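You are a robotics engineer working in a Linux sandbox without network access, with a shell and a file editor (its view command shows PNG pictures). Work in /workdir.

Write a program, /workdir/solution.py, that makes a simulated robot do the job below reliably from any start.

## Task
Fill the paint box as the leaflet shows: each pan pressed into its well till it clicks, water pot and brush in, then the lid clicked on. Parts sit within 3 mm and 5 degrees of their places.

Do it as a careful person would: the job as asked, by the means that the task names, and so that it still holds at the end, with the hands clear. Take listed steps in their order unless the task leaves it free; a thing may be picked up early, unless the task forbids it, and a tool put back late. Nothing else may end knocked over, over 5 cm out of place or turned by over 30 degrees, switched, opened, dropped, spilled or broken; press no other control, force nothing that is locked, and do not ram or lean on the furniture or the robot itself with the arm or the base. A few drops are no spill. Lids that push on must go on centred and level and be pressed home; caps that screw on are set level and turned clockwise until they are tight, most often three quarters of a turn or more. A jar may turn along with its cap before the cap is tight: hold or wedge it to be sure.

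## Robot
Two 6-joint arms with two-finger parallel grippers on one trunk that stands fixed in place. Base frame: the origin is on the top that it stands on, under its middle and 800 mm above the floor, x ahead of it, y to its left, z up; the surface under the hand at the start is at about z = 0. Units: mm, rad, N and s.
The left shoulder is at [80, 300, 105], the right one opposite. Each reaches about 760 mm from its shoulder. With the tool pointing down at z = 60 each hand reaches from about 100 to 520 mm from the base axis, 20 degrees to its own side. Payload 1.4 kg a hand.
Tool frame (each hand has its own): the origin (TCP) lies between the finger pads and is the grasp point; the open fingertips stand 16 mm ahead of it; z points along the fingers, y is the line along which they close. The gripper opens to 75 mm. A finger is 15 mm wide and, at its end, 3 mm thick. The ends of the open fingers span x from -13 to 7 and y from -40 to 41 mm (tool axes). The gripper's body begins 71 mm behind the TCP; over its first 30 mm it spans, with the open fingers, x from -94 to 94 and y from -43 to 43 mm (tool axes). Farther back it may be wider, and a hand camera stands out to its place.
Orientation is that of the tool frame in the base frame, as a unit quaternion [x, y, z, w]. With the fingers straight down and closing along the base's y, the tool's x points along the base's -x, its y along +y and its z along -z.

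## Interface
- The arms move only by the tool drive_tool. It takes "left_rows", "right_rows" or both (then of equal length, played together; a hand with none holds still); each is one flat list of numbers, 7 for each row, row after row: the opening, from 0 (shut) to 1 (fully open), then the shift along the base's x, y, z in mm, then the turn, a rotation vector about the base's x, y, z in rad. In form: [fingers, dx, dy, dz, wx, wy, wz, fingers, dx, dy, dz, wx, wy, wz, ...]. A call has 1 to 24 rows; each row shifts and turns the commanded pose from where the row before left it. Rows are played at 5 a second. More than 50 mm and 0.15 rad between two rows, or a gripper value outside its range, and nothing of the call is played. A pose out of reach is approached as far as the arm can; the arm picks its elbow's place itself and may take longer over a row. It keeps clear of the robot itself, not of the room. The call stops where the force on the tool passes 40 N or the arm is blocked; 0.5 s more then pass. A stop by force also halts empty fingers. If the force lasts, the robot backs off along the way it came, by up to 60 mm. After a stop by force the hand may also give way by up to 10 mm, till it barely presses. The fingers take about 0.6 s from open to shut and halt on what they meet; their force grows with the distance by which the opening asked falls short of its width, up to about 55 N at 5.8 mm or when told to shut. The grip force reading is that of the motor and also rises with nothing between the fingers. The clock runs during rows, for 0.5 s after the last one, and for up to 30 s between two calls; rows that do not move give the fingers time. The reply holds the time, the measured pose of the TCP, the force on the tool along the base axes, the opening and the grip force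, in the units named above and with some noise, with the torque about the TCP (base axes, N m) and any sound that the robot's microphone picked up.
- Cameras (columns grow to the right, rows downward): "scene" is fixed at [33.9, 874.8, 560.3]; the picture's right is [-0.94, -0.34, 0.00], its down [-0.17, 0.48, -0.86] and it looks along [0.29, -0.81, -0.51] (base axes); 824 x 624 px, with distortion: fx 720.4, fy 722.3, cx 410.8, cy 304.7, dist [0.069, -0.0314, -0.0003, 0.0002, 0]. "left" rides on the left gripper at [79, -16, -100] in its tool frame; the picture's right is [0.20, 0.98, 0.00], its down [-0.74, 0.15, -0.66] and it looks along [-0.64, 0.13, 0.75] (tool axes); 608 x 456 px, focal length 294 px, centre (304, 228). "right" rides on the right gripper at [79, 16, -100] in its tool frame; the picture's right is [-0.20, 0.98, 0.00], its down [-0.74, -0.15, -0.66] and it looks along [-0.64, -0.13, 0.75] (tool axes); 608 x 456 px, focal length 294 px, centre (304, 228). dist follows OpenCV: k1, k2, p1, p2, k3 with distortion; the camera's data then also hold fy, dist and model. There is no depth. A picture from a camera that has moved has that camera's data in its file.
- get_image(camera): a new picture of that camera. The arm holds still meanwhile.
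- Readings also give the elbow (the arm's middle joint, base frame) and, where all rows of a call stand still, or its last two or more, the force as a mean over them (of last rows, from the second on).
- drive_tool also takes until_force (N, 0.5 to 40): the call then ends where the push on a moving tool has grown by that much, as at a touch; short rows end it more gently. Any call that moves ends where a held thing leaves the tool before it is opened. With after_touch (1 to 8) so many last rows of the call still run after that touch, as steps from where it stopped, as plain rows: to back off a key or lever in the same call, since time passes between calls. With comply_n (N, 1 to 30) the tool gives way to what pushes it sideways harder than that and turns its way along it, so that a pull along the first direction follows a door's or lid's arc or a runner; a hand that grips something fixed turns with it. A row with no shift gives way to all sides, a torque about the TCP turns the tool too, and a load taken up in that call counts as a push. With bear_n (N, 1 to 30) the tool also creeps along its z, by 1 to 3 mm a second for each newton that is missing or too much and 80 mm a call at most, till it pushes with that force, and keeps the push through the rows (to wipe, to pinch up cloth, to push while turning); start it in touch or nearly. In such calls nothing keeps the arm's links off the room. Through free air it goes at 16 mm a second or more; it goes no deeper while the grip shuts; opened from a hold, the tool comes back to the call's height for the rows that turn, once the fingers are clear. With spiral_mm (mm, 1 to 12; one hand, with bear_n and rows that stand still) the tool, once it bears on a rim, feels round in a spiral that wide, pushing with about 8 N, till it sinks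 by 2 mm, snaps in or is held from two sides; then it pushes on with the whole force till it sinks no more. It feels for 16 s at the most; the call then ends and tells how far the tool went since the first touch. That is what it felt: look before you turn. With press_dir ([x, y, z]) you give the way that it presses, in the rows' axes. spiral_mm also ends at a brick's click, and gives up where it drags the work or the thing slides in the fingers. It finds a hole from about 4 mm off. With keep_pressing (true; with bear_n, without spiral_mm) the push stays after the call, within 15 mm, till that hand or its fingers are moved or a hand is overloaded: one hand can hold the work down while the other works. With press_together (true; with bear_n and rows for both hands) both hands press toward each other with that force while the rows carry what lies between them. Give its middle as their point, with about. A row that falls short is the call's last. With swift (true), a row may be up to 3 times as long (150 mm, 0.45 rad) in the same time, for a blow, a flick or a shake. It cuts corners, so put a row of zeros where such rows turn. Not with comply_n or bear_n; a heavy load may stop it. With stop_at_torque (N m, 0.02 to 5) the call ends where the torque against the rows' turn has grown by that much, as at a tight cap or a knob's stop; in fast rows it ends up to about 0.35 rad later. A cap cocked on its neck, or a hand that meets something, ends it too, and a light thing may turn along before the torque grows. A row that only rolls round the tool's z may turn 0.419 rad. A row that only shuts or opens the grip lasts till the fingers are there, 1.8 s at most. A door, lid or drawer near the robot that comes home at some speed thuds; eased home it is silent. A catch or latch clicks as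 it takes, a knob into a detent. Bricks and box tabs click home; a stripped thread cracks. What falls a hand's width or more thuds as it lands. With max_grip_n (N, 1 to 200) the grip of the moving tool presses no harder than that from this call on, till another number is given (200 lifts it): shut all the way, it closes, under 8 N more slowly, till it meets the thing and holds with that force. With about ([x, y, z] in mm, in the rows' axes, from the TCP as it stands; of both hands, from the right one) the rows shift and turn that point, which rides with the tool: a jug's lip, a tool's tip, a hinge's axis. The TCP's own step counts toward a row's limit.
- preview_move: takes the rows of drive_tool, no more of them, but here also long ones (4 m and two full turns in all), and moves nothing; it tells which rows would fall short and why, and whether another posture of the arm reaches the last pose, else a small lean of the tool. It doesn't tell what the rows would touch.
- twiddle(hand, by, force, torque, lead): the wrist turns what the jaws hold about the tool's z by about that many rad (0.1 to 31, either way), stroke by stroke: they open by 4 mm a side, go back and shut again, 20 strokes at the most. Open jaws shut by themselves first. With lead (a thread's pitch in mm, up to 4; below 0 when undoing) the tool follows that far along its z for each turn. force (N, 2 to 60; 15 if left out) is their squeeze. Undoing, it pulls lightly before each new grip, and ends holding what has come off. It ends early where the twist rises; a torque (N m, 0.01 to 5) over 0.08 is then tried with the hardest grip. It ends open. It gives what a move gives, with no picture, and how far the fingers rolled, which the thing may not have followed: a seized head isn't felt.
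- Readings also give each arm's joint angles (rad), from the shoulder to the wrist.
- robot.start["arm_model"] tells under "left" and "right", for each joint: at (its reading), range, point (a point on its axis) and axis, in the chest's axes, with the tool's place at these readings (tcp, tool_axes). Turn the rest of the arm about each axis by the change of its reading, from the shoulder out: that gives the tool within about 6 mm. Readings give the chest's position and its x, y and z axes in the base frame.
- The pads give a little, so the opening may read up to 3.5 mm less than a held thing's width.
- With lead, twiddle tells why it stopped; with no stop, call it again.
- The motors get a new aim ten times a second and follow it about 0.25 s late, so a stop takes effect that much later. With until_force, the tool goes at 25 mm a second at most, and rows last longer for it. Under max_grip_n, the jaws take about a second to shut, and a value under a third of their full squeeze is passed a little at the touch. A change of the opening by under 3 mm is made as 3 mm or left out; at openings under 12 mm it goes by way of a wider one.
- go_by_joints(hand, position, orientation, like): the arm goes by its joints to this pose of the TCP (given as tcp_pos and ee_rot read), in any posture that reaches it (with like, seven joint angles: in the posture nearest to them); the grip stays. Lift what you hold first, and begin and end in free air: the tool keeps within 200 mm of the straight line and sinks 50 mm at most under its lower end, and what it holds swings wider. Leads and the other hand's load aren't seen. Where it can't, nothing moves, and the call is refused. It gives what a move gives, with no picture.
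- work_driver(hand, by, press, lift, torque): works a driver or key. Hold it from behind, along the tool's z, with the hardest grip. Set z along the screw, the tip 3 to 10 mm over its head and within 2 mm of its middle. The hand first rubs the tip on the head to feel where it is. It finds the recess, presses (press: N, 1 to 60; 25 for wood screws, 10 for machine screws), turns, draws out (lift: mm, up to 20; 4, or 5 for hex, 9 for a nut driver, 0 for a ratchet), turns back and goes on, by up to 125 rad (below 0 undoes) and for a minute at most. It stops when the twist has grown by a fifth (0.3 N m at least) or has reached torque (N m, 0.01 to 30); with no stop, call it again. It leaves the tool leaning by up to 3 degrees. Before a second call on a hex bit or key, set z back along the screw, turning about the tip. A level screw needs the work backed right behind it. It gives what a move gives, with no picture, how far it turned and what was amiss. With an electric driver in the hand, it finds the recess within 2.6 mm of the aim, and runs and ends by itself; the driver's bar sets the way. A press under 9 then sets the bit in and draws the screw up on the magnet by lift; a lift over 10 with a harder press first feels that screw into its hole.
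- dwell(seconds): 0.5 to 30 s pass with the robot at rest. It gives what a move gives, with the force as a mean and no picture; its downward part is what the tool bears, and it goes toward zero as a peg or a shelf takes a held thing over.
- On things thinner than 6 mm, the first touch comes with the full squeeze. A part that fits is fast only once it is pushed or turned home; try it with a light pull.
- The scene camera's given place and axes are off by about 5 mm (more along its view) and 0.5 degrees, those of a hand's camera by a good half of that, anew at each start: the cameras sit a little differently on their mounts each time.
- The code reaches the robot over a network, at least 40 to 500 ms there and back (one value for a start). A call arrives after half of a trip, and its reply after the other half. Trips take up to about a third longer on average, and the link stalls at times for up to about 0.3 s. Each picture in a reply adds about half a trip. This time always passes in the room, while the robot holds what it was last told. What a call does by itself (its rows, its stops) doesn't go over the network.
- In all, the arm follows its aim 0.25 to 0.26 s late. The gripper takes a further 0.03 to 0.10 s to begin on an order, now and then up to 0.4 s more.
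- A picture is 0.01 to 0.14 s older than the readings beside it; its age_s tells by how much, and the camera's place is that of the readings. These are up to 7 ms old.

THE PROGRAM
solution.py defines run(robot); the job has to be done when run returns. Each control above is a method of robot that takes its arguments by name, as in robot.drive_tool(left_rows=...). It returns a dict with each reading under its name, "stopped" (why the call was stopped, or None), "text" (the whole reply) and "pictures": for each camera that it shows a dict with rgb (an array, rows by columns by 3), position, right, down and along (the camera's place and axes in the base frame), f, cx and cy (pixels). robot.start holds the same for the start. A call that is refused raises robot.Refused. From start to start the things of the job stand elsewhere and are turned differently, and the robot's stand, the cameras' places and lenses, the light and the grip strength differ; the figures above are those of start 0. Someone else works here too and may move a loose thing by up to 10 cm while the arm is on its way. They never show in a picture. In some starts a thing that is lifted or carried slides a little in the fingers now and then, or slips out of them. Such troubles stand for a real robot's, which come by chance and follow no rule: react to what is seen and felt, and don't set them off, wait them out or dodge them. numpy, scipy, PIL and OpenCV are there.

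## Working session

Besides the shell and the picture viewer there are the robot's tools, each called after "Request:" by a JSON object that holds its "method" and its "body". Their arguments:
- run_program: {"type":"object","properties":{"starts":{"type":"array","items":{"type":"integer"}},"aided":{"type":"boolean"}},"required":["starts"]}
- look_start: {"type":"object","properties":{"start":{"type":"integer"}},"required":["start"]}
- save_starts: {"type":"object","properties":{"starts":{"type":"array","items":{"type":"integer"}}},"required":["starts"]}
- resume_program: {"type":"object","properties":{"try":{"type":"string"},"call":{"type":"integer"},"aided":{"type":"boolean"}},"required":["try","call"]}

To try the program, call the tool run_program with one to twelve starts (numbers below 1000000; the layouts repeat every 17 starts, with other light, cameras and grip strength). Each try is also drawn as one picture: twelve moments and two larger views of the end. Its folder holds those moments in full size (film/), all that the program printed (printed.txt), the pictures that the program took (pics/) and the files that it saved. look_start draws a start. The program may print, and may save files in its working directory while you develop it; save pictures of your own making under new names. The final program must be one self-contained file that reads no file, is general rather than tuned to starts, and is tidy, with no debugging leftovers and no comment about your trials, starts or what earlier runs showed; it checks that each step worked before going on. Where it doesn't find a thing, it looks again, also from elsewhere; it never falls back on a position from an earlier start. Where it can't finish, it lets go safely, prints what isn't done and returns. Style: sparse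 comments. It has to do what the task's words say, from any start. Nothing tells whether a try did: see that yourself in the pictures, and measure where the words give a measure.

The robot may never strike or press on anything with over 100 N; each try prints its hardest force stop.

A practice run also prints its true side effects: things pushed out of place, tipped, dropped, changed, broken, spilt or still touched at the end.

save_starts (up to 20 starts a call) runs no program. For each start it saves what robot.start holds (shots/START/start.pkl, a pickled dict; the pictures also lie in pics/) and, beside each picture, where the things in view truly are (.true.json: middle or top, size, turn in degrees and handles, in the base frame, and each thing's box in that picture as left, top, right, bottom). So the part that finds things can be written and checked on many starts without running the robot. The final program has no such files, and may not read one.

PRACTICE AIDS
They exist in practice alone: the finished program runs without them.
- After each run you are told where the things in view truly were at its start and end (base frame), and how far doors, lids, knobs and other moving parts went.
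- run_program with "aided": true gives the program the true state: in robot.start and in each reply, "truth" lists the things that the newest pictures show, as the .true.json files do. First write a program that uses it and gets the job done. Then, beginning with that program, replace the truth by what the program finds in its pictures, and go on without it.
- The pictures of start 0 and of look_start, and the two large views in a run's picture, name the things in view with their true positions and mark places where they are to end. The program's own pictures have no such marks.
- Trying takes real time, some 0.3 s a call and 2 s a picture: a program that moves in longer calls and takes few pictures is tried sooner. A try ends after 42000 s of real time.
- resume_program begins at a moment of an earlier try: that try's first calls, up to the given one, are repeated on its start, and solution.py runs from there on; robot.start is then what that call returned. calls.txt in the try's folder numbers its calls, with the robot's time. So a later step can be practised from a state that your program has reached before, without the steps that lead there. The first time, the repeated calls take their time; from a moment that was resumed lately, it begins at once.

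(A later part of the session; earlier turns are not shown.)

```bash
cd /workdir && cat src/c_view.py src/d_box.py
```

```text
# hue and its spread, least saturation, range of brightness
PAINTS = {"yellow": (58, 11, 0.33, 0.1, 2), "orange": (21, 10.5, 0.38, 0.22, 2), "red": (0, 11, 0.42, 0.08, 2),
          "pink": (-30, 19, 0.12, 0.2, 2), "purple": (268, 21, 0.28, 0.06, 2), "blue": (229, 16, 0.38, 0.06, 2),
          "green": (118, 36, 0.28, 0.06, 2), "brown": (16, 11.5, 0.27, 0.05, 0.62), "teal": (178, 24, 0.33, -1, 2),
          "gold": (44, 10, 0.55, 0.2, 2), "knob": (23, 10.5, 0.36, 0.2, 2), "black": (0, 360, -1, -1, 0.2),
          "wood": (36, 14, 0.16, 0.12, 2)}


class View:
    """A picture with its camera's pose."""

    def __init__(self, picture, T, white=1.0):
        self.place(T)
        self.picture, self.maps = picture, {}
        self.rgb = cv2.GaussianBlur(np.asarray(picture["rgb"], np.float32), (0, 0), 0.7)
        self.hsv = cv2.cvtColor((self.rgb / white / 255).astype(np.float32), cv2.COLOR_RGB2HSV)
        self.hidden = np.zeros(self.rgb.shape[:2], np.uint8)
        self.f = np.array([picture["f"], picture.get("fy", picture["f"])])
        self.centre = np.array([picture["cx"], picture["cy"]])
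        self.k = np.asarray(picture["dist"])[:2] if picture.get("dist") is not None else np.zeros(2)

    def place(self, T):
        self.T, self.eye = T, T[:3, 3]

    def paint(self, name):
        """How far each pixel has this colour, from 0 to 1."""
        if name not in self.maps:
            h, s, v = cv2.split(self.hsv)
            if name == "white":
                share = ramp(-s, -0.3, -0.17) * ramp(v / cv2.blur(v, (61, 61)).clip(0.1, 0.6), 0.3, 1.3)
            else:
                hue, spread, saturation, dark, bright = PAINTS[name]
                share = (ramp(-abs((h - hue + 180) % 360 - 180), -1.25 * spread, -0.75 * spread)
                         * ramp(s - saturation, -0.06, 0.06) * ramp(v - dark, -0.04, 0.04) * ramp(bright - v, -0.06, 0.06))
            self.maps[name] = share.astype(np.float32)
        return self.maps[name]

    def hide(self, X, grow=2):
        """Marks what lies behind the hull of these points."""
        X = X[(X - self.eye) @ self.T[:3, 2] > 5]
        if len(X) > 2:
            hull = cv2.convexHull(np.round(np.clip(self.project(X), -3000, 3000) * 8).astype(np.int32))
            cv2.fillConvexPoly(self.hidden, hull, 1, shift=3)
            cv2.polylines(self.hidden, [hull], True, 1, 2 * grow + 1, shift=3)

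    def shows(self, uv, border=3):
        h, w = self.hidden.shape
        u, v = np.round(uv[..., 0]).astype(int), np.round(uv[..., 1]).astype(int)
        inside = (u >= border) & (v >= border) & (u < w - border) & (v < h - border)
        return inside & (self.hidden[np.clip(v, 0, h - 1), np.clip(u, 0, w - 1)] == 0)

    def project(self, P):
        X = (np.asarray(P, float) - self.T[:3, 3]) @ self.T[:3, :3]
        xy = X[..., :2] / np.maximum(X[..., 2:], 1.0)
        r2 = np.minimum((xy ** 2).sum(-1, keepdims=True), 1.5)
        return xy * (1 + self.k[0] * r2 + self.k[1] * r2 * r2) * self.f + self.centre

    def ray(self, uv):
        xy = seen = (np.asarray(uv, float) - self.centre) / self.f
        for _ in range(5):
            r2 = (xy ** 2).sum(-1, keepdims=True)
            xy = seen / (1 + self.k[0] * r2 + self.k[1] * r2 * r2)
        return unit(np.concatenate([xy, np.ones_like(xy[..., :1])], -1) @ self.T[:3, :3].T)

    def hit(self, uv, z):
        d = self.ray(uv)
        return self.T[:3, 3] + d * ((z - self.T[2, 3]) / np.minimum(d[..., 2:], -1e-3))

    def sample(self, image, P):
        """The picture's values at a grid of points in space."""
        uv = self.project(P).astype(np.float32)
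        return cv2.remap(image, uv[..., 0], uv[..., 1], cv2.INTER_LINEAR)

    def across(self, X, tangent, outward):
        """Picture places of edge points, and the directions across the edge."""
        uv = self.project(X)
        t = unit(self.project(X + 0.3 * tangent) - uv)
        n = np.c_[-t[:, 1], t[:, 0]]
        return uv, n * np.where(((self.project(X + 0.3 * outward) - uv) * n).sum(1) < 0, -1, 1)[:, None]


def profiles(image, uv, n, steps, smear=1.2):
    """The picture along lines across an edge, averaged along the edge."""
    t = np.c_[-n[:, 1], n[:, 0]]
    along = np.arange(-smear, smear + 0.01, 1.2)
    at = uv[:, None] + n[:, None] * steps[:, None] + (t * along[:, None, None])[:, :, None]
    at = at.reshape(-1, len(steps), 2).astype(np.float32)
    values = cv2.remap(image, at[..., 0], at[..., 1], cv2.INTER_LINEAR, borderMode=cv2.BORDER_REPLICATE)
    return values.reshape(len(along), len(uv), *values.shape[1:]).mean(0)


def crest(g, k, climb=2):
    """The place of each row's peak next to index k, to a fraction of a step."""
    i = np.arange(len(k))
    k = np.clip(k, 1, g.shape[1] - 2)
    for _ in range(climb):
        k = np.clip(k + (g[i, k + 1] > g[i, k]) * 1 - (g[i, k - 1] > g[i, k]) * 1, 1, g.shape[1] - 2)
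    a, b, c = g[i, k - 1], g[i, k], g[i, k + 1]
    return k + np.clip(0.5 * (a - c) / np.minimum(a - 2 * b + c, -1e-6), -0.6, 0.6)


class Prior:
    """What is known of a pose beforehand: spreads (mm, degrees) along the given axes."""

    def __init__(self, T, shift, degrees, axes=np.eye(3)):
        self.T = T
        self.W = np.kron(np.eye(2), axes.T) / np.r_[np.zeros(3) + shift, np.radians(np.zeros(3) + degrees)][:, None]

    def cost(self, T):
        return float(((self.W @ offset(self.T, T)) ** 2).sum())


def adjust(T, view, P, found, n, weight, prior, scale):
    """Moves a pose so that its edge points P fall on the edges found. Gives pose, misses and information."""
    for _ in range(4):
        X = apply(T, P)
        uv = view.project(X)
        r = ((uv - found) * n).sum(1)
        g = np.stack([((view.project(X + 0.01 * e) - uv) * n).sum(1) * 100 for e in np.eye(3)], 1)
        J = np.c_[g, np.cross(X - T[:3, 3], g)]
        w = weight / (1 + (r / scale) ** 2) ** 2
        H = J.T @ (J * w[:, None]) + prior.W.T @ prior.W
        T = nudged(T, -np.linalg.solve(H, J.T @ (w * r) + prior.W.T @ prior.W @ offset(prior.T, T)))
    return T, ((view.project(apply(T, P)) - found) * n).sum(1), H


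# The paint box, measured from the middle of its top; its x is short and points from the groove to the wells.
BOX_TOP, BOARD_TOP = 28.0, 9.0
BOX_HALF = np.array([59.4, 102.0])
WELLS = {colour: (x, 80.1 - 38 * i)
         for x, row in ((32.6, ("yellow", "orange", "red", "pink")), (-16.4, ("purple", "blue", "green", "brown")))
         for i, colour in enumerate(row)}
WELL_HALF, WELL_DEPTH = np.array([17.0, 11.5]), 6.0
POT_WELL, POT_WELL_RADIUS = (13.6, -74.9), 18.5
GROOVE, GROOVE_HALF = (-47.4, 0.1), np.array([6.6, 76.9])


def box_edges():
    """Points on the rims of the box's top, the way onto the white top from each, and whose rim it is."""
    rows = []

    def rectangle(name, middle, half, way):
        for axis, s in itertools.product((0, 1), (1, -1)):
            reach = half[1 - axis] - 1.8
            for t in np.linspace(-reach, reach, int(reach / 1.9) + 2):
                p, n = np.r_[middle, 0.0], np.zeros(3)
                p[axis] += s * half[axis]
                p[1 - axis] += t
                n[axis] = s * way
                rows.append((p, n, name))

    for colour, middle in WELLS.items():
        rectangle(colour + " pan", middle, WELL_HALF, 1)
    rectangle("brush", GROOVE, GROOVE_HALF, 1)
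    rectangle("rim", (0, 0), BOX_HALF, -1)
    rows += [(np.r_[POT_WELL, 0] + POT_WELL_RADIUS * n, n, "water pot") for n in ring(1, 0, 28)]
    return tuple(np.array(column) for column in zip(*rows))


BOX_P, BOX_N, BOX_OWNER = box_edges()


def plan_grid(half_x, half_y, cell):
    return np.stack(np.meshgrid(np.arange(-half_x, half_x + 0.01, cell), np.arange(-half_y, half_y + 0.01, cell),
                                [0.0], indexing="ij"), -1)[:, :, 0]


def box_drawing(degrees, scale, half, cell):
    """How bright the box looks from above, turned and scaled."""
    P = apply(turn(EZ, -degrees), plan_grid(*half, cell))[..., :2] / scale
    image = np.where((abs(P) < BOX_HALF).all(-1), 1.0, 0.35)
    for middle in WELLS.values():
        image[(abs(P - middle) < WELL_HALF).all(-1)] = 0.72
    image[(abs(P - GROOVE) < GROOVE_HALF).all(-1) | (norm(P - POT_WELL) < POT_WELL_RADIUS)] = 0.75
    return image.astype(np.float32)


def detail(image, valid, width):
    valid = valid.astype(np.float32)
    mean = cv2.GaussianBlur(image * valid, (0, 0), width) / np.maximum(cv2.GaussianBlur(valid, (0, 0), width), 1e-3)
    return (image - mean) * valid


def match_box(view, T, spread, angles, scales=(1.0,), cell=1.5):
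    """The level box pose within so many mm of T that agrees best with the picture."""
    half = (78, 120) if max(np.abs(angles)) < 15 else (135, 135)
    seen = view.sample(view.rgb.min(2), apply(T, plan_grid(half[0] + spread, half[1] + spread, cell)))
    seen = detail(seen, seen > 40, 9 / cell)
    best = (-np.inf,)
    for a, s in itertools.product(angles, scales):
        drawing = box_drawing(a, s, half, cell)
        _, value, _, at = cv2.minMaxLoc(cv2.matchTemplate(seen, detail(drawing, drawing > 0, 9 / cell), cv2.TM_CCORR))
        best = max(best, (value / s, a, s, at))
    _, a, s, at = best
    found = T @ flat((at[1] * cell - spread, at[0] * cell - spread, 0), a)
    return pose(view.eye + (found[:3, 3] - view.eye) / s, found[:3, :3])


def fit_box(view, T, filled=(), reaches=(7, 5, 3, 2, 2)):
    """Fits the box's rims. Gives the pose, the number and share of edge points that fit, and the information."""
    grey = view.rgb.min(2)
    prior = Prior(T, 15, 4)
    for reach in reaches:
        uv, n = view.across(apply(T, BOX_P), np.cross(BOX_N, EZ) @ T[:3, :3].T, BOX_N @ T[:3, :3].T)
        free = view.shows(uv, 4) & ~np.isin(BOX_OWNER, list(filled))
        if free.sum() < 30:
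            return T, 0, 0.0, None
        steps = np.arange(-reach - 2, reach + 2.01, 0.5)
        p = profiles(grey, uv, n, steps)
        white = np.percentile(p[free].max(1), 60)
        slope = p[:, 3:-1] - p[:, 1:-3]
        score = ((np.minimum(slope, 0.12 * white) + 0.1 * slope) * (p[:, 4:] > 0.7 * white)
                 * np.exp(-0.6 * (steps[2:-2] / reach) ** 2))
        found = uv + n * (steps[2] + 0.5 * crest(slope, score.argmax(1)))[:, None]
        ok = free & (score.max(1) > 0.02 * white)
        T, r, H = adjust(T, view, BOX_P, found, n, ok * 2.0, prior, max(0.25 * reach, 0.7))
    good = int((ok & (abs(r) < 0.9)).sum())
    return T, good, good / free.sum(), H


def search_box(view):
    """Looks for the box anywhere in a picture. Gives the number of edge points that fit, and the pose."""
    middle = pose(view.hit(view.centre * (1, 0.7), BOX_TOP))
    rough = match_box(view, middle, 150, range(0, 360, 6), cell=3)
    found = [fit_box(view, match_box(view, rough @ turn(EZ, a), 15, range(-4, 5, 4), (0.93, 1, 1.07))) for a in (0, 180)]
    return max(((edges * (share > 0.6), T) for T, edges, share, _ in found), key=lambda pair: pair[0])


def box_white(views, box):
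    """The colour cast of a camera, from the box's white top."""
    P = apply(box, plan_grid(56, 98, 2))
    colours = np.vstack([view.sample(view.rgb, P)[view.shows(view.project(P))] for view in views])
    colours = colours[(colours.min(1) > 110) & (colours.max(1) < 245)]
    return np.median(colours / colours.mean(1, keepdims=True), 0) if len(colours) > 50 else np.ones(3)


TIP = np.array([8.0, 38.5, 13.0])  # where the silhouette of an open finger peaks, in the tool's frame


def mount_from_tips(arm, views):
    """The camera's true place on the tool, from views with open fingers: only they are dark in all of them."""
    brightest = np.max([view.rgb.max(2) for view in views], 0)
    camera = View(views[0].picture, arm.read_mount)
    tips = TIP * [[1, -1, 1], [1, 1, 1]]
    peaks = []
    for u, v in np.round(camera.project(tips)).astype(int):
        patch = cv2.resize(brightest[v - 22:v + 36, u - 26:u + 27], None, fx=4, fy=4)
        dark, light = np.percentile(patch[150:], 10), np.percentile(patch[:100], 40)
        labels = cv2.connectedComponents((patch < (dark + light) / 2).astype(np.uint8))[1]
        if light < dark + 50 or not labels[-1].any():
            return None
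        rows, columns = np.nonzero(labels == np.bincount(labels[-1][labels[-1] > 0]).argmax())
        peaks.append([u - 26.4 + columns[rows < rows.min() + 6].mean() / 4, v - 22.5 + rows.min() / 4])
    d = camera.ray(np.array(peaks))
    t = np.linalg.lstsq(np.c_[d[0], -d[1]], tips[0] - tips[1], rcond=None)[0]
    error = camera.eye + t @ d / 2 - tips.mean(0)
    if norm(t[0] * d[0] - t[1] * d[1] - tips[0] + tips[1]) > 1.3 or norm(error) > 14:
        return None
    return pose(-error) @ arm.read_mount


class Calibration:
    """Kalman filter for both arms' joint offsets and the box's place, fed with sightings of the box."""

    def __init__(self, arms, box):
        self.arms, self.box = arms, box
        self.P = np.diag(np.r_[np.tile([0.025, 0.025, 0.025, 0.035, 0.025, 0.025], 2), 12, 12, 0.03] ** 2)

    def loosen(self):
        """The box has been touched and may have slid."""
        self.P[12:, 12:] += np.diag([2.0, 2.0, 0.015]) ** 2

    def add(self, view, seen, information):
        """Takes in a sighting; gives it back in the corrected arm's terms."""
        arm = view.arm
        relative = inv(view.T) @ seen
        T, J = arm.jacobian(view.q + arm.bias)
        seen = T @ arm.mount @ relative
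        J[:3] += np.cross(J[3:].T, seen[:3, 3] - T[:3, 3]).T
        first = 6 * self.arms.index(arm)
        H = np.zeros((6, 15))
        H[:, first:first + 6], H[[0, 1, 5], [12, 13, 14]] = J, -1
        noise = 2 * np.linalg.inv(information) + 0.005 ** 2 * J @ J.T + np.diag([0.3] * 3 + [1e-5] * 3)
        miss = offset(seen, self.box)
        if miss @ np.linalg.solve(H @ self.P @ H.T + noise, miss) > 30:
            self.P[12:, 12:] += np.diag([30.0, 30.0, 0.2]) ** 2
        K = self.P @ H.T @ np.linalg.inv(H @ self.P @ H.T + noise)
        change = K @ miss
        self.P = (np.eye(15) - K @ H) @ self.P
        for i, each in enumerate(self.arms):
            each.bias = each.bias + change[6 * i:6 * i + 6]
        self.box = nudged(self.box, np.r_[change[12:14], 0, 0, 0, change[14]])
        view.place(arm.fk(view.q + arm.bias) @ arm.mount)
        return view.T @ relative
```

```bash
cd /workdir && cat src/e_things.py
```

```text
class Part:
    """A convex piece of a thing: the hull of some points, grown by a radius."""

    def __init__(self, paint, points, radius=0.0):
        self.paint, self.points, self.radius = paint, np.asarray(points, float), radius
        self.low, self.high = self.points.min(0) - radius, self.points.max(0) + radius
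        self.middle = self.points.mean(0)
        self.hull = self.points + np.sign(self.points - self.middle) * 0.8 * radius

    def outline(self, view, T, spacing=3.0):
        """Points, tangents and normals round the silhouette, in the thing's frame."""
        uv = view.project(apply(T, self.points))
        hull = cv2.convexHull(uv.astype(np.float32), returnPoints=False)[:, 0]
        a, b = self.points[hull], self.points[np.roll(hull, -1)]
        m = unit(np.cross(b - a, a - apply(inv(T), view.eye)))
        m *= np.sign(((a - self.middle) * m).sum(1))[:, None]
        length = norm(uv[np.roll(hull, -1)] - uv[hull])
        ends = np.cumsum(length)
        count = int(np.clip(ends[-1] / spacing, 16, 200))
        s = (np.arange(count) + 0.5) * ends[-1] / count
        k = np.minimum(np.searchsorted(ends, s), len(ends) - 1)
        f = 1 - (ends[k] - s) / np.maximum(length[k], 1e-6)
        return a[k] + (b - a)[k] * f[:, None] + self.radius * m[k], unit(b - a)[k], m[k]


def lathe(*rings):
    return np.vstack([ring(radius, z, 20) for radius, z in rings])


def depth_in(polygon, uv):
    """How far points lie inside a convex polygon."""
    hull = cv2.convexHull(polygon.astype(np.float32))[:, 0]
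    t = unit(np.roll(hull, -1, 0) - hull)
    return (t[:, 0] * (uv[:, None, 1] - hull[:, 1]) - t[:, 1] * (uv[:, None, 0] - hull[:, 0])).min(1)


def leanings(degrees, count):
    return [turn((np.cos(a), np.sin(a), 0), degrees) for a in np.arange(count) * 2 * np.pi / count]


def grasps(frames, pitches, tip):
    """Tool poses that close along each frame's y, pitched about it, with the fingers reaching down to tip."""
    return products(frames, [pose((0, 0, tip + 7.5 * abs(np.sin(np.radians(a))))) @ turn(EY, a) @ DOWN @ pose((2, 0, -15))
                             for a in pitches])


Sighting = collections.namedtuple("Sighting", "T mark edges eye")  # the mark runs from 0 to 1


class Thing:
    """Something to be put into the box: how it looks and how it is handled. In its place its z points up."""

    parts, creases, stack = (), None, 2  # the first part is searched for; they are stacked along that axis
    tone, sway, slight = (0, 2), 12, 11  # its brightness; how far a guess may be off; a tilt that counts as none
    height = 5.0  # of the first part over the board, as a first guess
    aim, distance = np.zeros(3), 55.0  # what to point at for a close look, and from how far
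    spins = turns(EZ, (0, 180))  # turns that leave it the same
    rests = [np.eye(4)]  # ways to lie it down
    lift, squeeze, forces, clicks = 30.0, 55, (6, 12, 18, 24, 29), True

    def __init__(self, name, seat, seats=None):
        self.name, self.seat = name, seat
        self.seats = seat @ (self.spins if seats is None else seats)
        self.hull = np.vstack([part.hull for part in self.parts])
        self.leads, self.seated, self.clicked = [], False, False
        self.failures = np.zeros((2, len(self.grasps)))

    def like(self, T, other):
        """Of the poses that look the same as T, the one nearest to another."""
        options = T @ self.spins
        return options[(options[:, :3, :3] * other[:3, :3]).sum((1, 2)).argmax()]

    def shell(self):
        return self.hull

    def bottom(self, T):
        return apply(T, self.shell())[:, 2].min()

    def room(self, X):
        return box_distance(X, self.half)

    def width(self, g):
        return np.ptp(self.hull @ self.grasps[g, :3, 1])

    def ordered(self, view, T):
        eye = apply(inv(T), view.eye)
        return sorted(self.parts, key=lambda part: np.maximum(part.low - eye, eye - part.high)[self.stack])

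    def edges(self, view, T):
        """The edges in view, as (paint or None, points, tangents, normals)."""
        found, covers = [], []
        for part in self.ordered(view, T):
            P, t, m = part.outline(view, T)
            uv = view.project(apply(T, P))
            keep = np.all([depth_in(cover, uv) < -0.7 for cover in covers] + [np.ones(len(P), bool)], 0)
            found.append((None if part.paint in ("white", "black") else part.paint, P[keep], t[keep], m[keep]))
            covers.append(uv)
        if self.creases and apply(inv(T), view.eye)[2] > self.creases.high[2] + 25:
            P, t, m = self.creases.outline(view, T)
            keep = depth_in(covers[0], view.project(apply(T, P))) > 2.2
            found.append((None, P[keep], t[keep], m[keep]))
        return [edges for edges in found if len(edges[1])]

    def cover(self, view, T):
        """How the picture's colours agree with a pose: sum, count, and the pixels of the first part."""
        parts = self.ordered(view, T)[::-1]
        hulls = [view.project(apply(T, part.hull)) for part in parts]
        low = np.maximum(np.vstack(hulls).min(0), 0).astype(int)
        high = np.minimum(np.vstack(hulls).max(0) + 2, view.hidden.shape[::-1]).astype(int)
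        if (high <= low).any():
            return 0.0, 0, np.zeros((0, 2), int)
        patch = np.s_[low[1]:high[1], low[0]:high[0]]
        labels = np.zeros(view.hidden[patch].shape, np.uint8)
        for part, uv in zip(parts, hulls):
            cv2.fillConvexPoly(labels, cv2.convexHull(np.round(np.clip(uv - low, -3000, 3000) * 8).astype(np.int32)),
                               1 + self.parts.index(part), shift=3)
        labels[view.hidden[patch] > 0] = 0
        total = sum((2 * view.paint(part.paint)[patch][labels == i + 1] - 1).sum() for i, part in enumerate(self.parts))
        return float(total), int((labels > 0).sum()), np.argwhere(labels == 1)[:, ::-1] + low

    def find_edges(self, view, T, reach):
        """Edge points, where the picture has them, the way across, their weight and how clear they are."""
        steps = np.arange(-reach - 3, reach + 3.01, 0.5)
        near = np.exp(-0.5 * (steps[6:-6] / reach) ** 2)
        rows = []
        for paint, P, t, m in self.edges(view, T):
            uv, n = view.across(apply(T, P), t @ T[:3, :3].T, m @ T[:3, :3].T)
            C, i = profiles(view.rgb, uv, n, steps), np.arange(len(P))
            if paint:
                total = np.cumsum(profiles(view.paint(paint), uv, n, steps), 1)
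                strength = (2 * total[:, 6:-6] - total[:, :-12] - total[:, 12:]) / 6
            else:
                strength = norm(C[:, 4:-8] - C[:, 8:-4])
                strength = strength / (strength + 25)
            k = (strength * near).argmax(1)
            contrast = unit(C[i, k + 3] - C[i, k + 10])
            slope = ((C[:, :-2] - C[:, 2:]) * contrast[:, None]).sum(-1)
            found = uv + n * (steps[1] + 0.5 * crest(slope, k + 5))[:, None]
            weight = np.full(len(P), 1.0 if paint else 0.5) * view.shows(uv)
            rows.append((P, found, n, weight, ramp(strength[i, k], 0.1, 0.3)))
        return [np.concatenate(column) for column in zip(*rows)]

    def fit(self, view, T, prior, sunk=-np.inf):
        """Refines a pose; what lies lower than sunk in the thing's frame is not looked for."""
        for reach in (6, 4, 3, 2):
            P, found, n, weight, clear = self.find_edges(view, T, reach)
            P, found, n, weight, clear = (column[P[:, 2] > sunk] for column in (P, found, n, weight, clear))
            T, r, _ = adjust(T, view, P, found, n, 1.5 * weight * clear, prior, max(0.35 * reach, 1.0))
        edges = (weight * clear * np.exp(-0.5 * (r / 0.8) ** 2)).sum()
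        total, count, own = self.cover(view, T)
        if len(own) < 12:
            return Sighting(T, 0.0, 0.0, view.eye)
        value = np.percentile(view.hsv[own[:, 1], own[:, 0], 2], 70)
        colour = ramp(value - self.tone[0], -0.08, 0.04) * ramp(self.tone[1] - value, -0.08, 0.04)
        colour *= ramp(total / count, -0.4, 0.8)
        return Sighting(T, float(colour * edges / max(weight.sum(), 0.45 * len(weight), 1)), float(edges * colour ** 0.5), view.eye)

    def blobs(self, view):
        """Middles of the near patches of the first part's colour that have about its size."""
        part, found = self.parts[0], []
        size = np.sort(np.ptp(part.hull, axis=0))
        for level in (0.5, 0.85):
            mask = ((view.paint(part.paint) > level) & (view.hidden == 0)).astype(np.uint8)
            _, _, stats, middles = cv2.connectedComponentsWithStats(cv2.morphologyEx(mask, cv2.MORPH_OPEN, np.ones((3, 3))))
            for (_, _, w, h, area), uv in zip(stats[1:], middles[1:]):
                p = view.hit(uv, BOARD_TOP + self.height)
                scale = view.f[0] / ((p - view.eye) @ view.T[:3, 2])
                if (area > 25 and 0.35 * size[0] * size[1] < area / scale ** 2 < 3.5 * size[1] * size[2]
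                        and max(w, h) / scale < 2.6 * size[2] and norm(p - view.eye) < 350 and 60 < p[0] < 620
                        and all(norm(uv - other) > 4 * scale for other in found)):
                    found.append(uv)
        return found

    def promise(self, view, T):
        return self.cover(view, T)[0]

    def sight(self, view, uv, ground, tries):
        """The best pose for a patch of colour."""
        p = view.hit(uv, ground + self.height)
        seeds = []
        for R in self.attitudes:
            T = pose(p) @ R @ pose(-self.parts[0].middle)
            own = self.cover(view, T)[2]
            if len(own):
                seeds.append(pose(p - view.hit(own.mean(0), p[2])) @ T)
        seeds.sort(key=lambda T: -self.promise(view, T))
        free = [self.fit(view, T, Prior(T, (20, 20, 6), self.sway)) for T in seeds[:tries]]
        level = [T for T in seeds if lean(T) < 1][:1] + [flat(s.T[:3, 3], heading(s.T)) for s in free if lean(s.T) < self.slight]
        level = [self.fit(view, T, Prior(T, (20, 20, 6), (0.3, 0.3, 12))) for T in level[:3]]
        return max(level + [s for s in free if lean(s.T) >= self.slight], default=Sighting(None, 0.0, 0.0, view.eye),
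                   key=lambda s: s.edges * (1.1 if lean(s.T) < self.slight else 1))

    def entries(self):
        """The corners that may go in first: for each its place, the way out through it, and the tilt."""
        ways = np.array([(1, 1, 0), (1, -1, 0), (-1, 1, 0), (-1, -1, 0)], float)
        return [(self.half * (u - EZ), u, np.radians(np.cross(EZ, u * self.tilts))) for u in ways]


SIDES = [np.eye(4), turn(EY, 90), turn(EY, -90), turn(EX, 90), turn(EX, -90)]


class Pan(Thing):
    half = np.array([11, 16.5, 8])
    creases = Part(None, corners((-9.9, -15.3, 7.4), (9.9, 15.3, 7.4))[::2])
    attitudes = np.vstack([products([np.eye(4)] + leanings(26, 6), turns(EZ, range(0, 180, 20))),
                           products(turns(EZ, range(0, 360, 20)), [turn(EY, 90), turn(EX, 90)]),
                           products(turns(EZ, range(0, 180, 30)), [turn(EY, 180)])])
    grasps, rests = grasps(turns(EZ, range(0, 360, 90)), range(-180, 180, 12), 0.5), SIDES
    # On its way in: the shift towards the leading corner, the height over its place, the share of the tilt.
    depth, tilts = WELL_DEPTH, np.array([12, 8, 0])
    steps = ((-2.5, 3.3, 1), (3, 3.3, 1), (2.5, 1.5, 0.5), (2, 0, 0), (0, 0, 0))

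    def __init__(self, colour):
        self.parts = (Part(colour, corners((-8.9, -14.35, -1.2), (8.9, 14.35, 6.4)), 1.5),
                      Part("white", corners((-10.4, -15.85, -7.4), (10.4, 15.85, -2.5)), 0.5))
        self.tone = {"orange": (0.55, 2), "brown": (0, 0.55)}.get(colour, (0, 2))
        super().__init__(colour + " pan", flat((*WELLS[colour], 8 - self.depth), 90))


class Pot(Thing):
    half = np.array([18, 18, 13.5])
    parts = (Part("teal", lathe((17.2, -12.7), (17.2, 12.7)), 0.7),)
    creases = Part(None, ring(16, 13.2))
    attitudes = np.array([np.eye(4)] + leanings(28, 8) + leanings(90, 16))
    height, spins = 11.0, turns(EZ, range(0, 360, 2))
    grasps, rests = grasps(turns(EZ, range(0, 360, 30)), range(-180, 180, 12), 0), SIDES
    lift, squeeze, forces, clicks = 35.0, 20, (5,), False
    depth = 6.0
    steps = ((-2.5, 3.6, 1), (3, 3.6, 1), (2.5, 1.5, 0.5), (2, 0, 0), (0, 0, 0))

    def __init__(self):
        super().__init__("water pot", pose((*POT_WELL, 13.5 - self.depth)), self.spins[::15])

    def room(self, X):
        return box_distance(np.stack([norm(X[..., :2]), X[..., 2]], -1), self.half[1:])

    def width(self, g):
        return 36.0

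    def entries(self):
        return [(self.half * (u - EZ), u, np.radians(16 * np.cross(EZ, u))) for u in ring(1, 0, 8)]


def along_y(*rings):
    return apply(turn(EX, -90), lathe(*rings))


class Brush(Thing):
    half, stack = np.array([6, 75, 6]), 1
    parts = (Part("gold", along_y((5.8, -45), (5.8, -25))), Part("black", along_y((6, -25), (6, 62), (3.8, 73), (2, 75))),
             Part("brown", along_y((0.5, -75), (3.7, -66), (5.7, -55), (5.5, -45))))
    attitudes = turns(EZ, range(0, 360, 4))
    height, distance, sway, slight, spins = 12.0, 75.0, 6, 3, turns(EY, range(0, 360, 2))
    grasps = pose((0, 7, 0)) @ grasps(products(turns(EY, range(-30, 31, 10)), turns(EZ, (90, -90))), (-16, -8, 0, 8, 16), -4.5)
    squeeze, forces, clicks = 25, (), False
    depth, tilts, steps = 6.0, np.zeros(3), ((0, 5, 0),)

    def __init__(self):
        super().__init__("brush", pose((*GROOVE, 6 - self.depth)), turns(EY, range(-30, 31, 10)))

    def width(self, g):
        return 12.0


class Lid(Thing):
    """It is clear: only its knob has a colour, and its walls show as faint straight lines."""

    half = np.array([62.5, 105, 17.5])
    parts = (Part("knob", lathe((10.2, 19), (10.2, 36)), 1.5),)
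    attitudes = turns(EZ, range(0, 180, 3))
    height, aim, distance, sway, slight = 45.0, 20 * EZ, 70.0, (4, 4, 6), 2.5
    grasps = grasps(turns(EZ, range(0, 360, 15)), range(-24, 25, 8), 21.5)
    lift = 45.0
    depth, tilts = 6.0, np.array([4, 2.5, 0])
    steps = ((4, 2.5, 1), (-2.5, 2.5, 1), (-2, 1.5, 0.5), (-1, 1, 0), (0, 0, 0))

    def __init__(self):
        super().__init__("lid", pose((0, 0, 17.5 - self.depth)))

    def shell(self):
        P = np.array(list(itertools.product(np.linspace(-1, 1, 7), np.linspace(-1, 1, 11), (-1, 1))))
        return P[abs(P[:, :2]).max(1) == 1] * self.half

    def room(self, X):
        return np.minimum(box_distance(X, self.half), box_distance(X - 27.5 * EZ, (12, 12, 10)))

    def width(self, g):
        return 24.0

    def wall_edges(self, view, T, reach):
        P, m = [], []
        for half, z in (((60.5, 103), -17.5), (self.half[:2], 17.5)):
            for axis, s in itertools.product((0, 1), (1, -1)):
                for t in np.linspace(-1, 1, 5 + 3 * (1 - axis)) * (half[1 - axis] - 16):
                    m.append(s * np.eye(3)[axis])
                    P.append(m[-1] * half[axis] + t * np.eye(3)[1 - axis] + z * EZ)
        P, m = np.array(P), np.array(m)
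        X, along = apply(T, P), np.cross(m, EZ) @ T[:3, :3].T
        uv, n = view.across(X, along, m @ T[:3, :3].T)
        steps = np.arange(-reach - 2, reach + 2.01, 0.5)
        p = np.log(profiles(view.rgb, uv, n, steps, 10.8).sum(2) + 30)
        slope = p[:, :-4] - p[:, 4:]
        inside = (P[:, 2] < 0) & (((view.project(X + 35 * T[:3, 2]) - uv) * n).sum(1) > 5)
        slope = np.where(inside[:, None], slope, abs(slope))
        strength = slope / (abs(slope) + 0.03)
        k = (strength[:, 2:-2] * np.exp(-0.5 * (steps[4:-4] / reach) ** 2)).argmax(1) + 2
        found = uv + n * (steps[2] + 0.5 * crest(slope, k))[:, None]
        shown = np.all([view.shows(view.project(X + t * along) + a * n) for t in (-9, 0, 9) for a in (-3, 3)], 0)
        return P, found, n, shown * np.where(inside, 3.0, 1.0), ramp(strength[np.arange(len(P)), k], 0.15, 0.5)

    def find_edges(self, view, T, reach):
        knob = super().find_edges(view, T, reach)
        knob[3] = 0.5 * knob[3]
        return [np.concatenate(pair) for pair in zip(knob, self.wall_edges(view, T, 1.3 * reach))]

    def promise(self, view, T):
        _, _, _, weight, clear = self.wall_edges(view, T, 4)
        return weight @ (clear - 0.4)
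```

```bash
cd /workdir && cat src/f_bench.py
```

```text
CELL = 5.0
FLOOR = apply(pose((350, 0, 0)), plan_grid(400, 700, CELL))
BOARD_HALF = np.array([130.0, 300.0])
SURVEY = ((400, 300), (400, 460), (240, 440), (220, 270), (230, 80), (400, 110))


def worth(sighting):
    return sighting.mark * np.interp(norm(sighting.T[:3, 3] - sighting.eye), (200, 350), (1, 0.7))


class Bench:
    """What is known of the bench and the things on it, and the moves that keep clear of them."""

    def __init__(self, robot):
        self.arms = [Arm(robot, "left"), Arm(robot, "right")]
        self.things = [Pan(colour) for colour in WELLS] + [Pot(), Brush(), Lid()]
        self.busy = self.calibration = self.board = None
        self.wood, self.seen, self.hills = np.zeros((3,) + FLOOR.shape[:2])
        self.random = np.random.default_rng(0)

    @property
    def box(self):
        return self.calibration.box

    def where(self, thing):
        if thing.seated:
            return self.box @ thing.seat
        return max(thing.leads, key=worth).T if thing.leads else None

    def loose(self):
        return [thing for thing in self.things if not thing.seated and all(arm.load is not thing for arm in self.arms)]

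    def room(self, X, skip=None, box_top=0.0):
        """How far points stay from the things, the box and whatever else stands on the bench."""
        i = np.clip(np.round((X[..., :2] - FLOOR[0, 0, :2]) / CELL).astype(int), 0, np.array(self.hills.shape) - 1)
        hill = self.hills[i[..., 0], i[..., 1]]
        room = np.where(hill > 0, 0.5 * (X[..., 2] - hill), 99.0)
        if self.calibration:
            room = np.minimum(room, box_distance(apply(inv(self.box), X) - (box_top - 20) * EZ, (62.5, 105, 20)))
        for thing in self.things:
            T = self.where(thing)
            if thing is not skip and T is not None:
                room = np.minimum(room, thing.room(apply(inv(T), X)))
        return room

    def clearance(self, arm, poses):
        """The room of the hand and its load at each pose."""
        P = hand_points(max(arm.gap, 75 * arm.grip))
        if arm.load:
            P = np.vstack([P, apply(arm.hold, arm.load.shell())])
        X = apply_all(poses, P)
        return np.minimum(self.room(X), X[..., 2] - BOARD_TOP).min(-1)

    def travel(self, arm, goal):
        """Takes a hand to a pose by the lowest way that keeps clear, with the other hand out of its way."""
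        if self.busy not in (None, arm):
            self.park(self.busy)
        self.busy = arm
        q, room = arm.solve(goal)
        if room < -0.01:
            raise Trouble(f"the {arm.side} hand cannot reach")
        heights = (0, 75, 90, 105, 120, 140) if self.calibration else (110,)
        routes = [arm.route(q, height) for height in heights]
        rooms = np.array([self.clearance(arm, arm.fk(route + arm.bias)).min() for route in routes])
        arm.follow(routes[np.argmax(rooms > min(22, rooms.max() - 1))], 3)

    def park(self, arm):
        self.travel(arm, pose((280, 420 * arm.sign, 150)) @ turn(EY, -12) @ turn(EZ, 20 * arm.sign) @ DOWN)
        self.busy = None

    def nearest(self, point):
        return min(self.arms, key=lambda arm: norm(point[:2] - arm.points[0, :2]) - 60 * (arm is self.busy))

    def see(self, arm, point, distance, twist=0.0):
        """A picture with the fingers pointing at a place from that far away, as upright as they can."""
        arm.grip = 1.0
        F = arm.outward(np.asarray(point, float))
        options = np.array([drawn_back(F @ turn(EY, -a) @ turn(EZ, twist + more_twist) @ DOWN, distance + more)
                            for more in (0, 25, 60) for more_twist in (0, 50, -50) for a in range(0, 49, 6)])
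        good = np.minimum(arm.solve(options)[1] / 0.04, self.clearance(arm, options) / 15)
        if good.max() < 0.3:
            raise Trouble(f"the {arm.side} hand cannot get a view")
        self.travel(arm, options[np.argmax(np.minimum(good, 1))])
        return arm.look()

    def survey(self, arm, jitter=0.0):
        views = []
        for x, y in SURVEY + self.random.uniform(-1, 1, (len(SURVEY), 2)) * jitter:
            views.append(self.see(arm, (x, y * arm.sign, 10), 130, self.random.uniform(-2, 2) * jitter))
        return views

    def explore(self):
        """Looks over the bench, finds the box, and learns from it how each arm and camera truly stand."""
        for arm in self.arms:
            arm.sync()
        views = []
        for jitter in (0, 25, 40):
            views += [view for arm in self.arms for view in self.survey(arm, jitter)]
            edges, box = max((search_box(view) for view in views), key=lambda found: found[0])
            if edges > 150:
                break
        else:
            raise Trouble("the paint box was not found")
        self.calibration = Calibration(self.arms, flat((*box[:2, 3], BOX_TOP), heading(box)))
        for arm in self.arms[::-1]:
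            views += self.calibrate(arm, [view for view in views if view.arm is arm])
        for view in views:
            self.notice(view.arm.view(view.picture, view.q, view.gap))

    def calibrate(self, arm, earlier):
        views = []
        for more in (0, 20, -20):
            views += [self.see(arm, self.box[:3, 3] + (0, y * arm.sign, 0), distance, twist * arm.sign + more)
                      for y, distance, twist in ((0, 110, 0), (30, 75, 55), (-20, 80, -45))]
            mount = mount_from_tips(arm, earlier + views)
            arm.mount = arm.mount if mount is None else mount
            good = []
            for view in views[-3:]:
                view = arm.view(view.picture, view.q, view.gap)
                if self.sight_box(view, wide=True) is not None:
                    good.append(view)
            if len(good) > 1 and (mount is not None or more < 0):
                arm.white = box_white(good, self.box)
                return views
        raise Trouble(f"the {arm.side} camera cannot make out the paint box")

    def sight_box(self, view, wide=False, also=None):
        """The box's pose as this picture shows it, or None."""
        filled = [thing for thing in self.things if thing.seated or thing is also]
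        for thing, part in ((thing, part) for thing in filled for part in thing.parts):
            view.hide(apply(self.box @ thing.seat, part.hull), 4)
        for spread in (50,) if wide else (0, 20, 110):
            guess = match_box(view, self.box, spread, range(-9, 10, 3), (0.93, 1, 1.07)) if spread else self.box
            T, edges, share, information = fit_box(view, guess, [thing.name for thing in filled])
            if edges > 50 and share > 0.55:
                return self.calibration.add(view, T, information)
        return None

    def notice(self, view, wanted=None):
        """Takes in what a picture shows of the loose things and of the bench."""
        for thing in self.things:
            if thing.seated:
                view.hide(apply(self.where(thing), thing.hull), 6)
        for thing in self.loose():
            found = []
            for uv in thing.blobs(view):
                on_box = (abs(apply(inv(self.box), view.hit(uv, BOX_TOP + thing.height))[:2]) < BOX_HALF).all()
                found.append(thing.sight(view, uv, BOX_TOP if on_box else BOARD_TOP, 8 if thing is wanted else 2))
            found = [s for s in found if s.mark > 0.22]
            thing.leads = found + [old for old in thing.leads if not self.outdated(thing, old, view, found)]
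        self.chart(view)

    @staticmethod
    def outdated(thing, old, view, found):
        p = old.T[:3, 3]
        if norm(p - view.eye) < 260 and view.shows(view.project(apply(old.T, thing.parts[0].hull)), 12).mean() > 0.7:
            return True
        return any(norm(s.T[:3, 3] - p) < 25 and worth(s) > 0.8 * worth(old) or s.mark > max(0.7, old.mark - 0.15) for s in found)

    def chart(self, view):
        """Where the bare bench is not to be seen, something is taken to stand, as steep as a propped-up card."""
        distance = norm(FLOOR - view.eye)
        shown = view.shows(view.project(FLOOR)) & ((FLOOR - view.eye) @ view.T[:3, 2] > 30)
        weight = shown * view.eye[2] / distance * (200 / distance) ** 2
        fade = 1 - 0.2 * np.minimum(weight, 1)
        self.wood = self.wood * fade + weight * view.sample(view.paint("wood"), FLOOR)
        self.seen = self.seen * fade + weight
        covered = np.where(self.seen > 0.01, 1 - 2 * self.wood / np.maximum(self.seen, 0.01), 0).astype(np.float32)
        self.board = match_board(covered, self.box)
        taken = (covered > 0.1) & (box_distance(apply(inv(self.board), FLOOR)[..., :2], BOARD_HALF) > 8)
        for thing in self.things:
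            T = self.where(thing)
            if T is not None:
                taken &= thing.room(apply(inv(T), FLOOR + T[2, 3] * EZ)) > 12
        taken = cv2.morphologyEx(taken.astype(np.uint8), cv2.MORPH_OPEN, np.ones((3, 3)))
        taken = cv2.morphologyEx(taken, cv2.MORPH_CLOSE, np.ones((5, 5)))
        self.hills = np.clip(1.9 * CELL * (cv2.distanceTransform(taken, cv2.DIST_L2, 5) - 1), 0, 260) * (FLOOR[..., 0] > 140)

    def find(self, thing):
        """Gets a close, clear view of a thing, and gives its pose."""
        point, doubts = None, []
        for n in range(18):
            if n % 6 == 5 or not thing.leads and point is None:
                for arm in self.arms:
                    for view in self.survey(arm, 30):
                        self.notice(view)
            leads = [(worth(s) * 0.7 ** sum(norm(s.T[:3, 3] - p) < 30 for p in doubts), apply(s.T, thing.aim))
                     for s in thing.leads]
            value, best = max(leads, key=lambda lead: lead[0], default=(0, None))
            lost = value < 0.3 and point is not None and n % 6 < 3
            point = point if lost or best is None else best
            if point is None:
                continue
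            with contextlib.suppress(Trouble):
                view = self.see(self.nearest(point), point, thing.distance + 60 * lost, (0, 60, -60)[n % 3])
                self.notice(view, thing)
                s = max((s for s in thing.leads if s.eye is view.eye), key=worth, default=None)
                if s and s.mark > max(0.56 - 0.025 * n, 0.36) and norm(apply(s.T, thing.aim) - point) < 45 and not lost:
                    thing.leads = [s]
                    return s.T
            doubts.append(point)
        raise Trouble(f"the {thing.name} was not found")

    def free_spots(self, thing, count=6):
        """Places on the board with room for a thing, near to both arms."""
        reach = norm(thing.half[:2])
        P = apply(self.board, plan_grid(*np.maximum(BOARD_HALF - 8 - 0.8 * reach, 1), 10)).reshape(-1, 3)
        room = self.room(P + (BOARD_TOP + 8) * EZ, thing) - reach
        cost = np.max([norm(P[:, :2] - arm.points[0, :2]) for arm in self.arms], 0) - 3 * np.minimum(room, 40)
        cost = np.where(room > 10, cost + self.random.uniform(0, 30, len(P)), np.inf)
        spots = []
        while len(spots) < count and cost.min() < np.inf:
            spots.append(P[cost.argmin()])
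            cost[norm(P - spots[-1]) < 65] = np.inf
        return spots


def match_board(covered, box):
    """The pose of the board under the box, from a map of where the bench is covered."""
    best = (-np.inf,)
    for a in heading(box) + np.arange(-3, 4):
        d = box_distance(apply(turn(EZ, -a), plan_grid(330, 330, CELL))[..., :2], BOARD_HALF)
        score = cv2.filter2D(covered, -1, np.where(abs(d) < 20, -np.sign(d), 0).astype(np.float32), borderType=cv2.BORDER_CONSTANT)
        score[norm(FLOOR[..., :2] - box[:2, 3]) > 180] = -np.inf
        best = max(best, (score.max(), a, score.argmax()))
    return flat(FLOOR.reshape(-1, 3)[best[2]], best[1])
```

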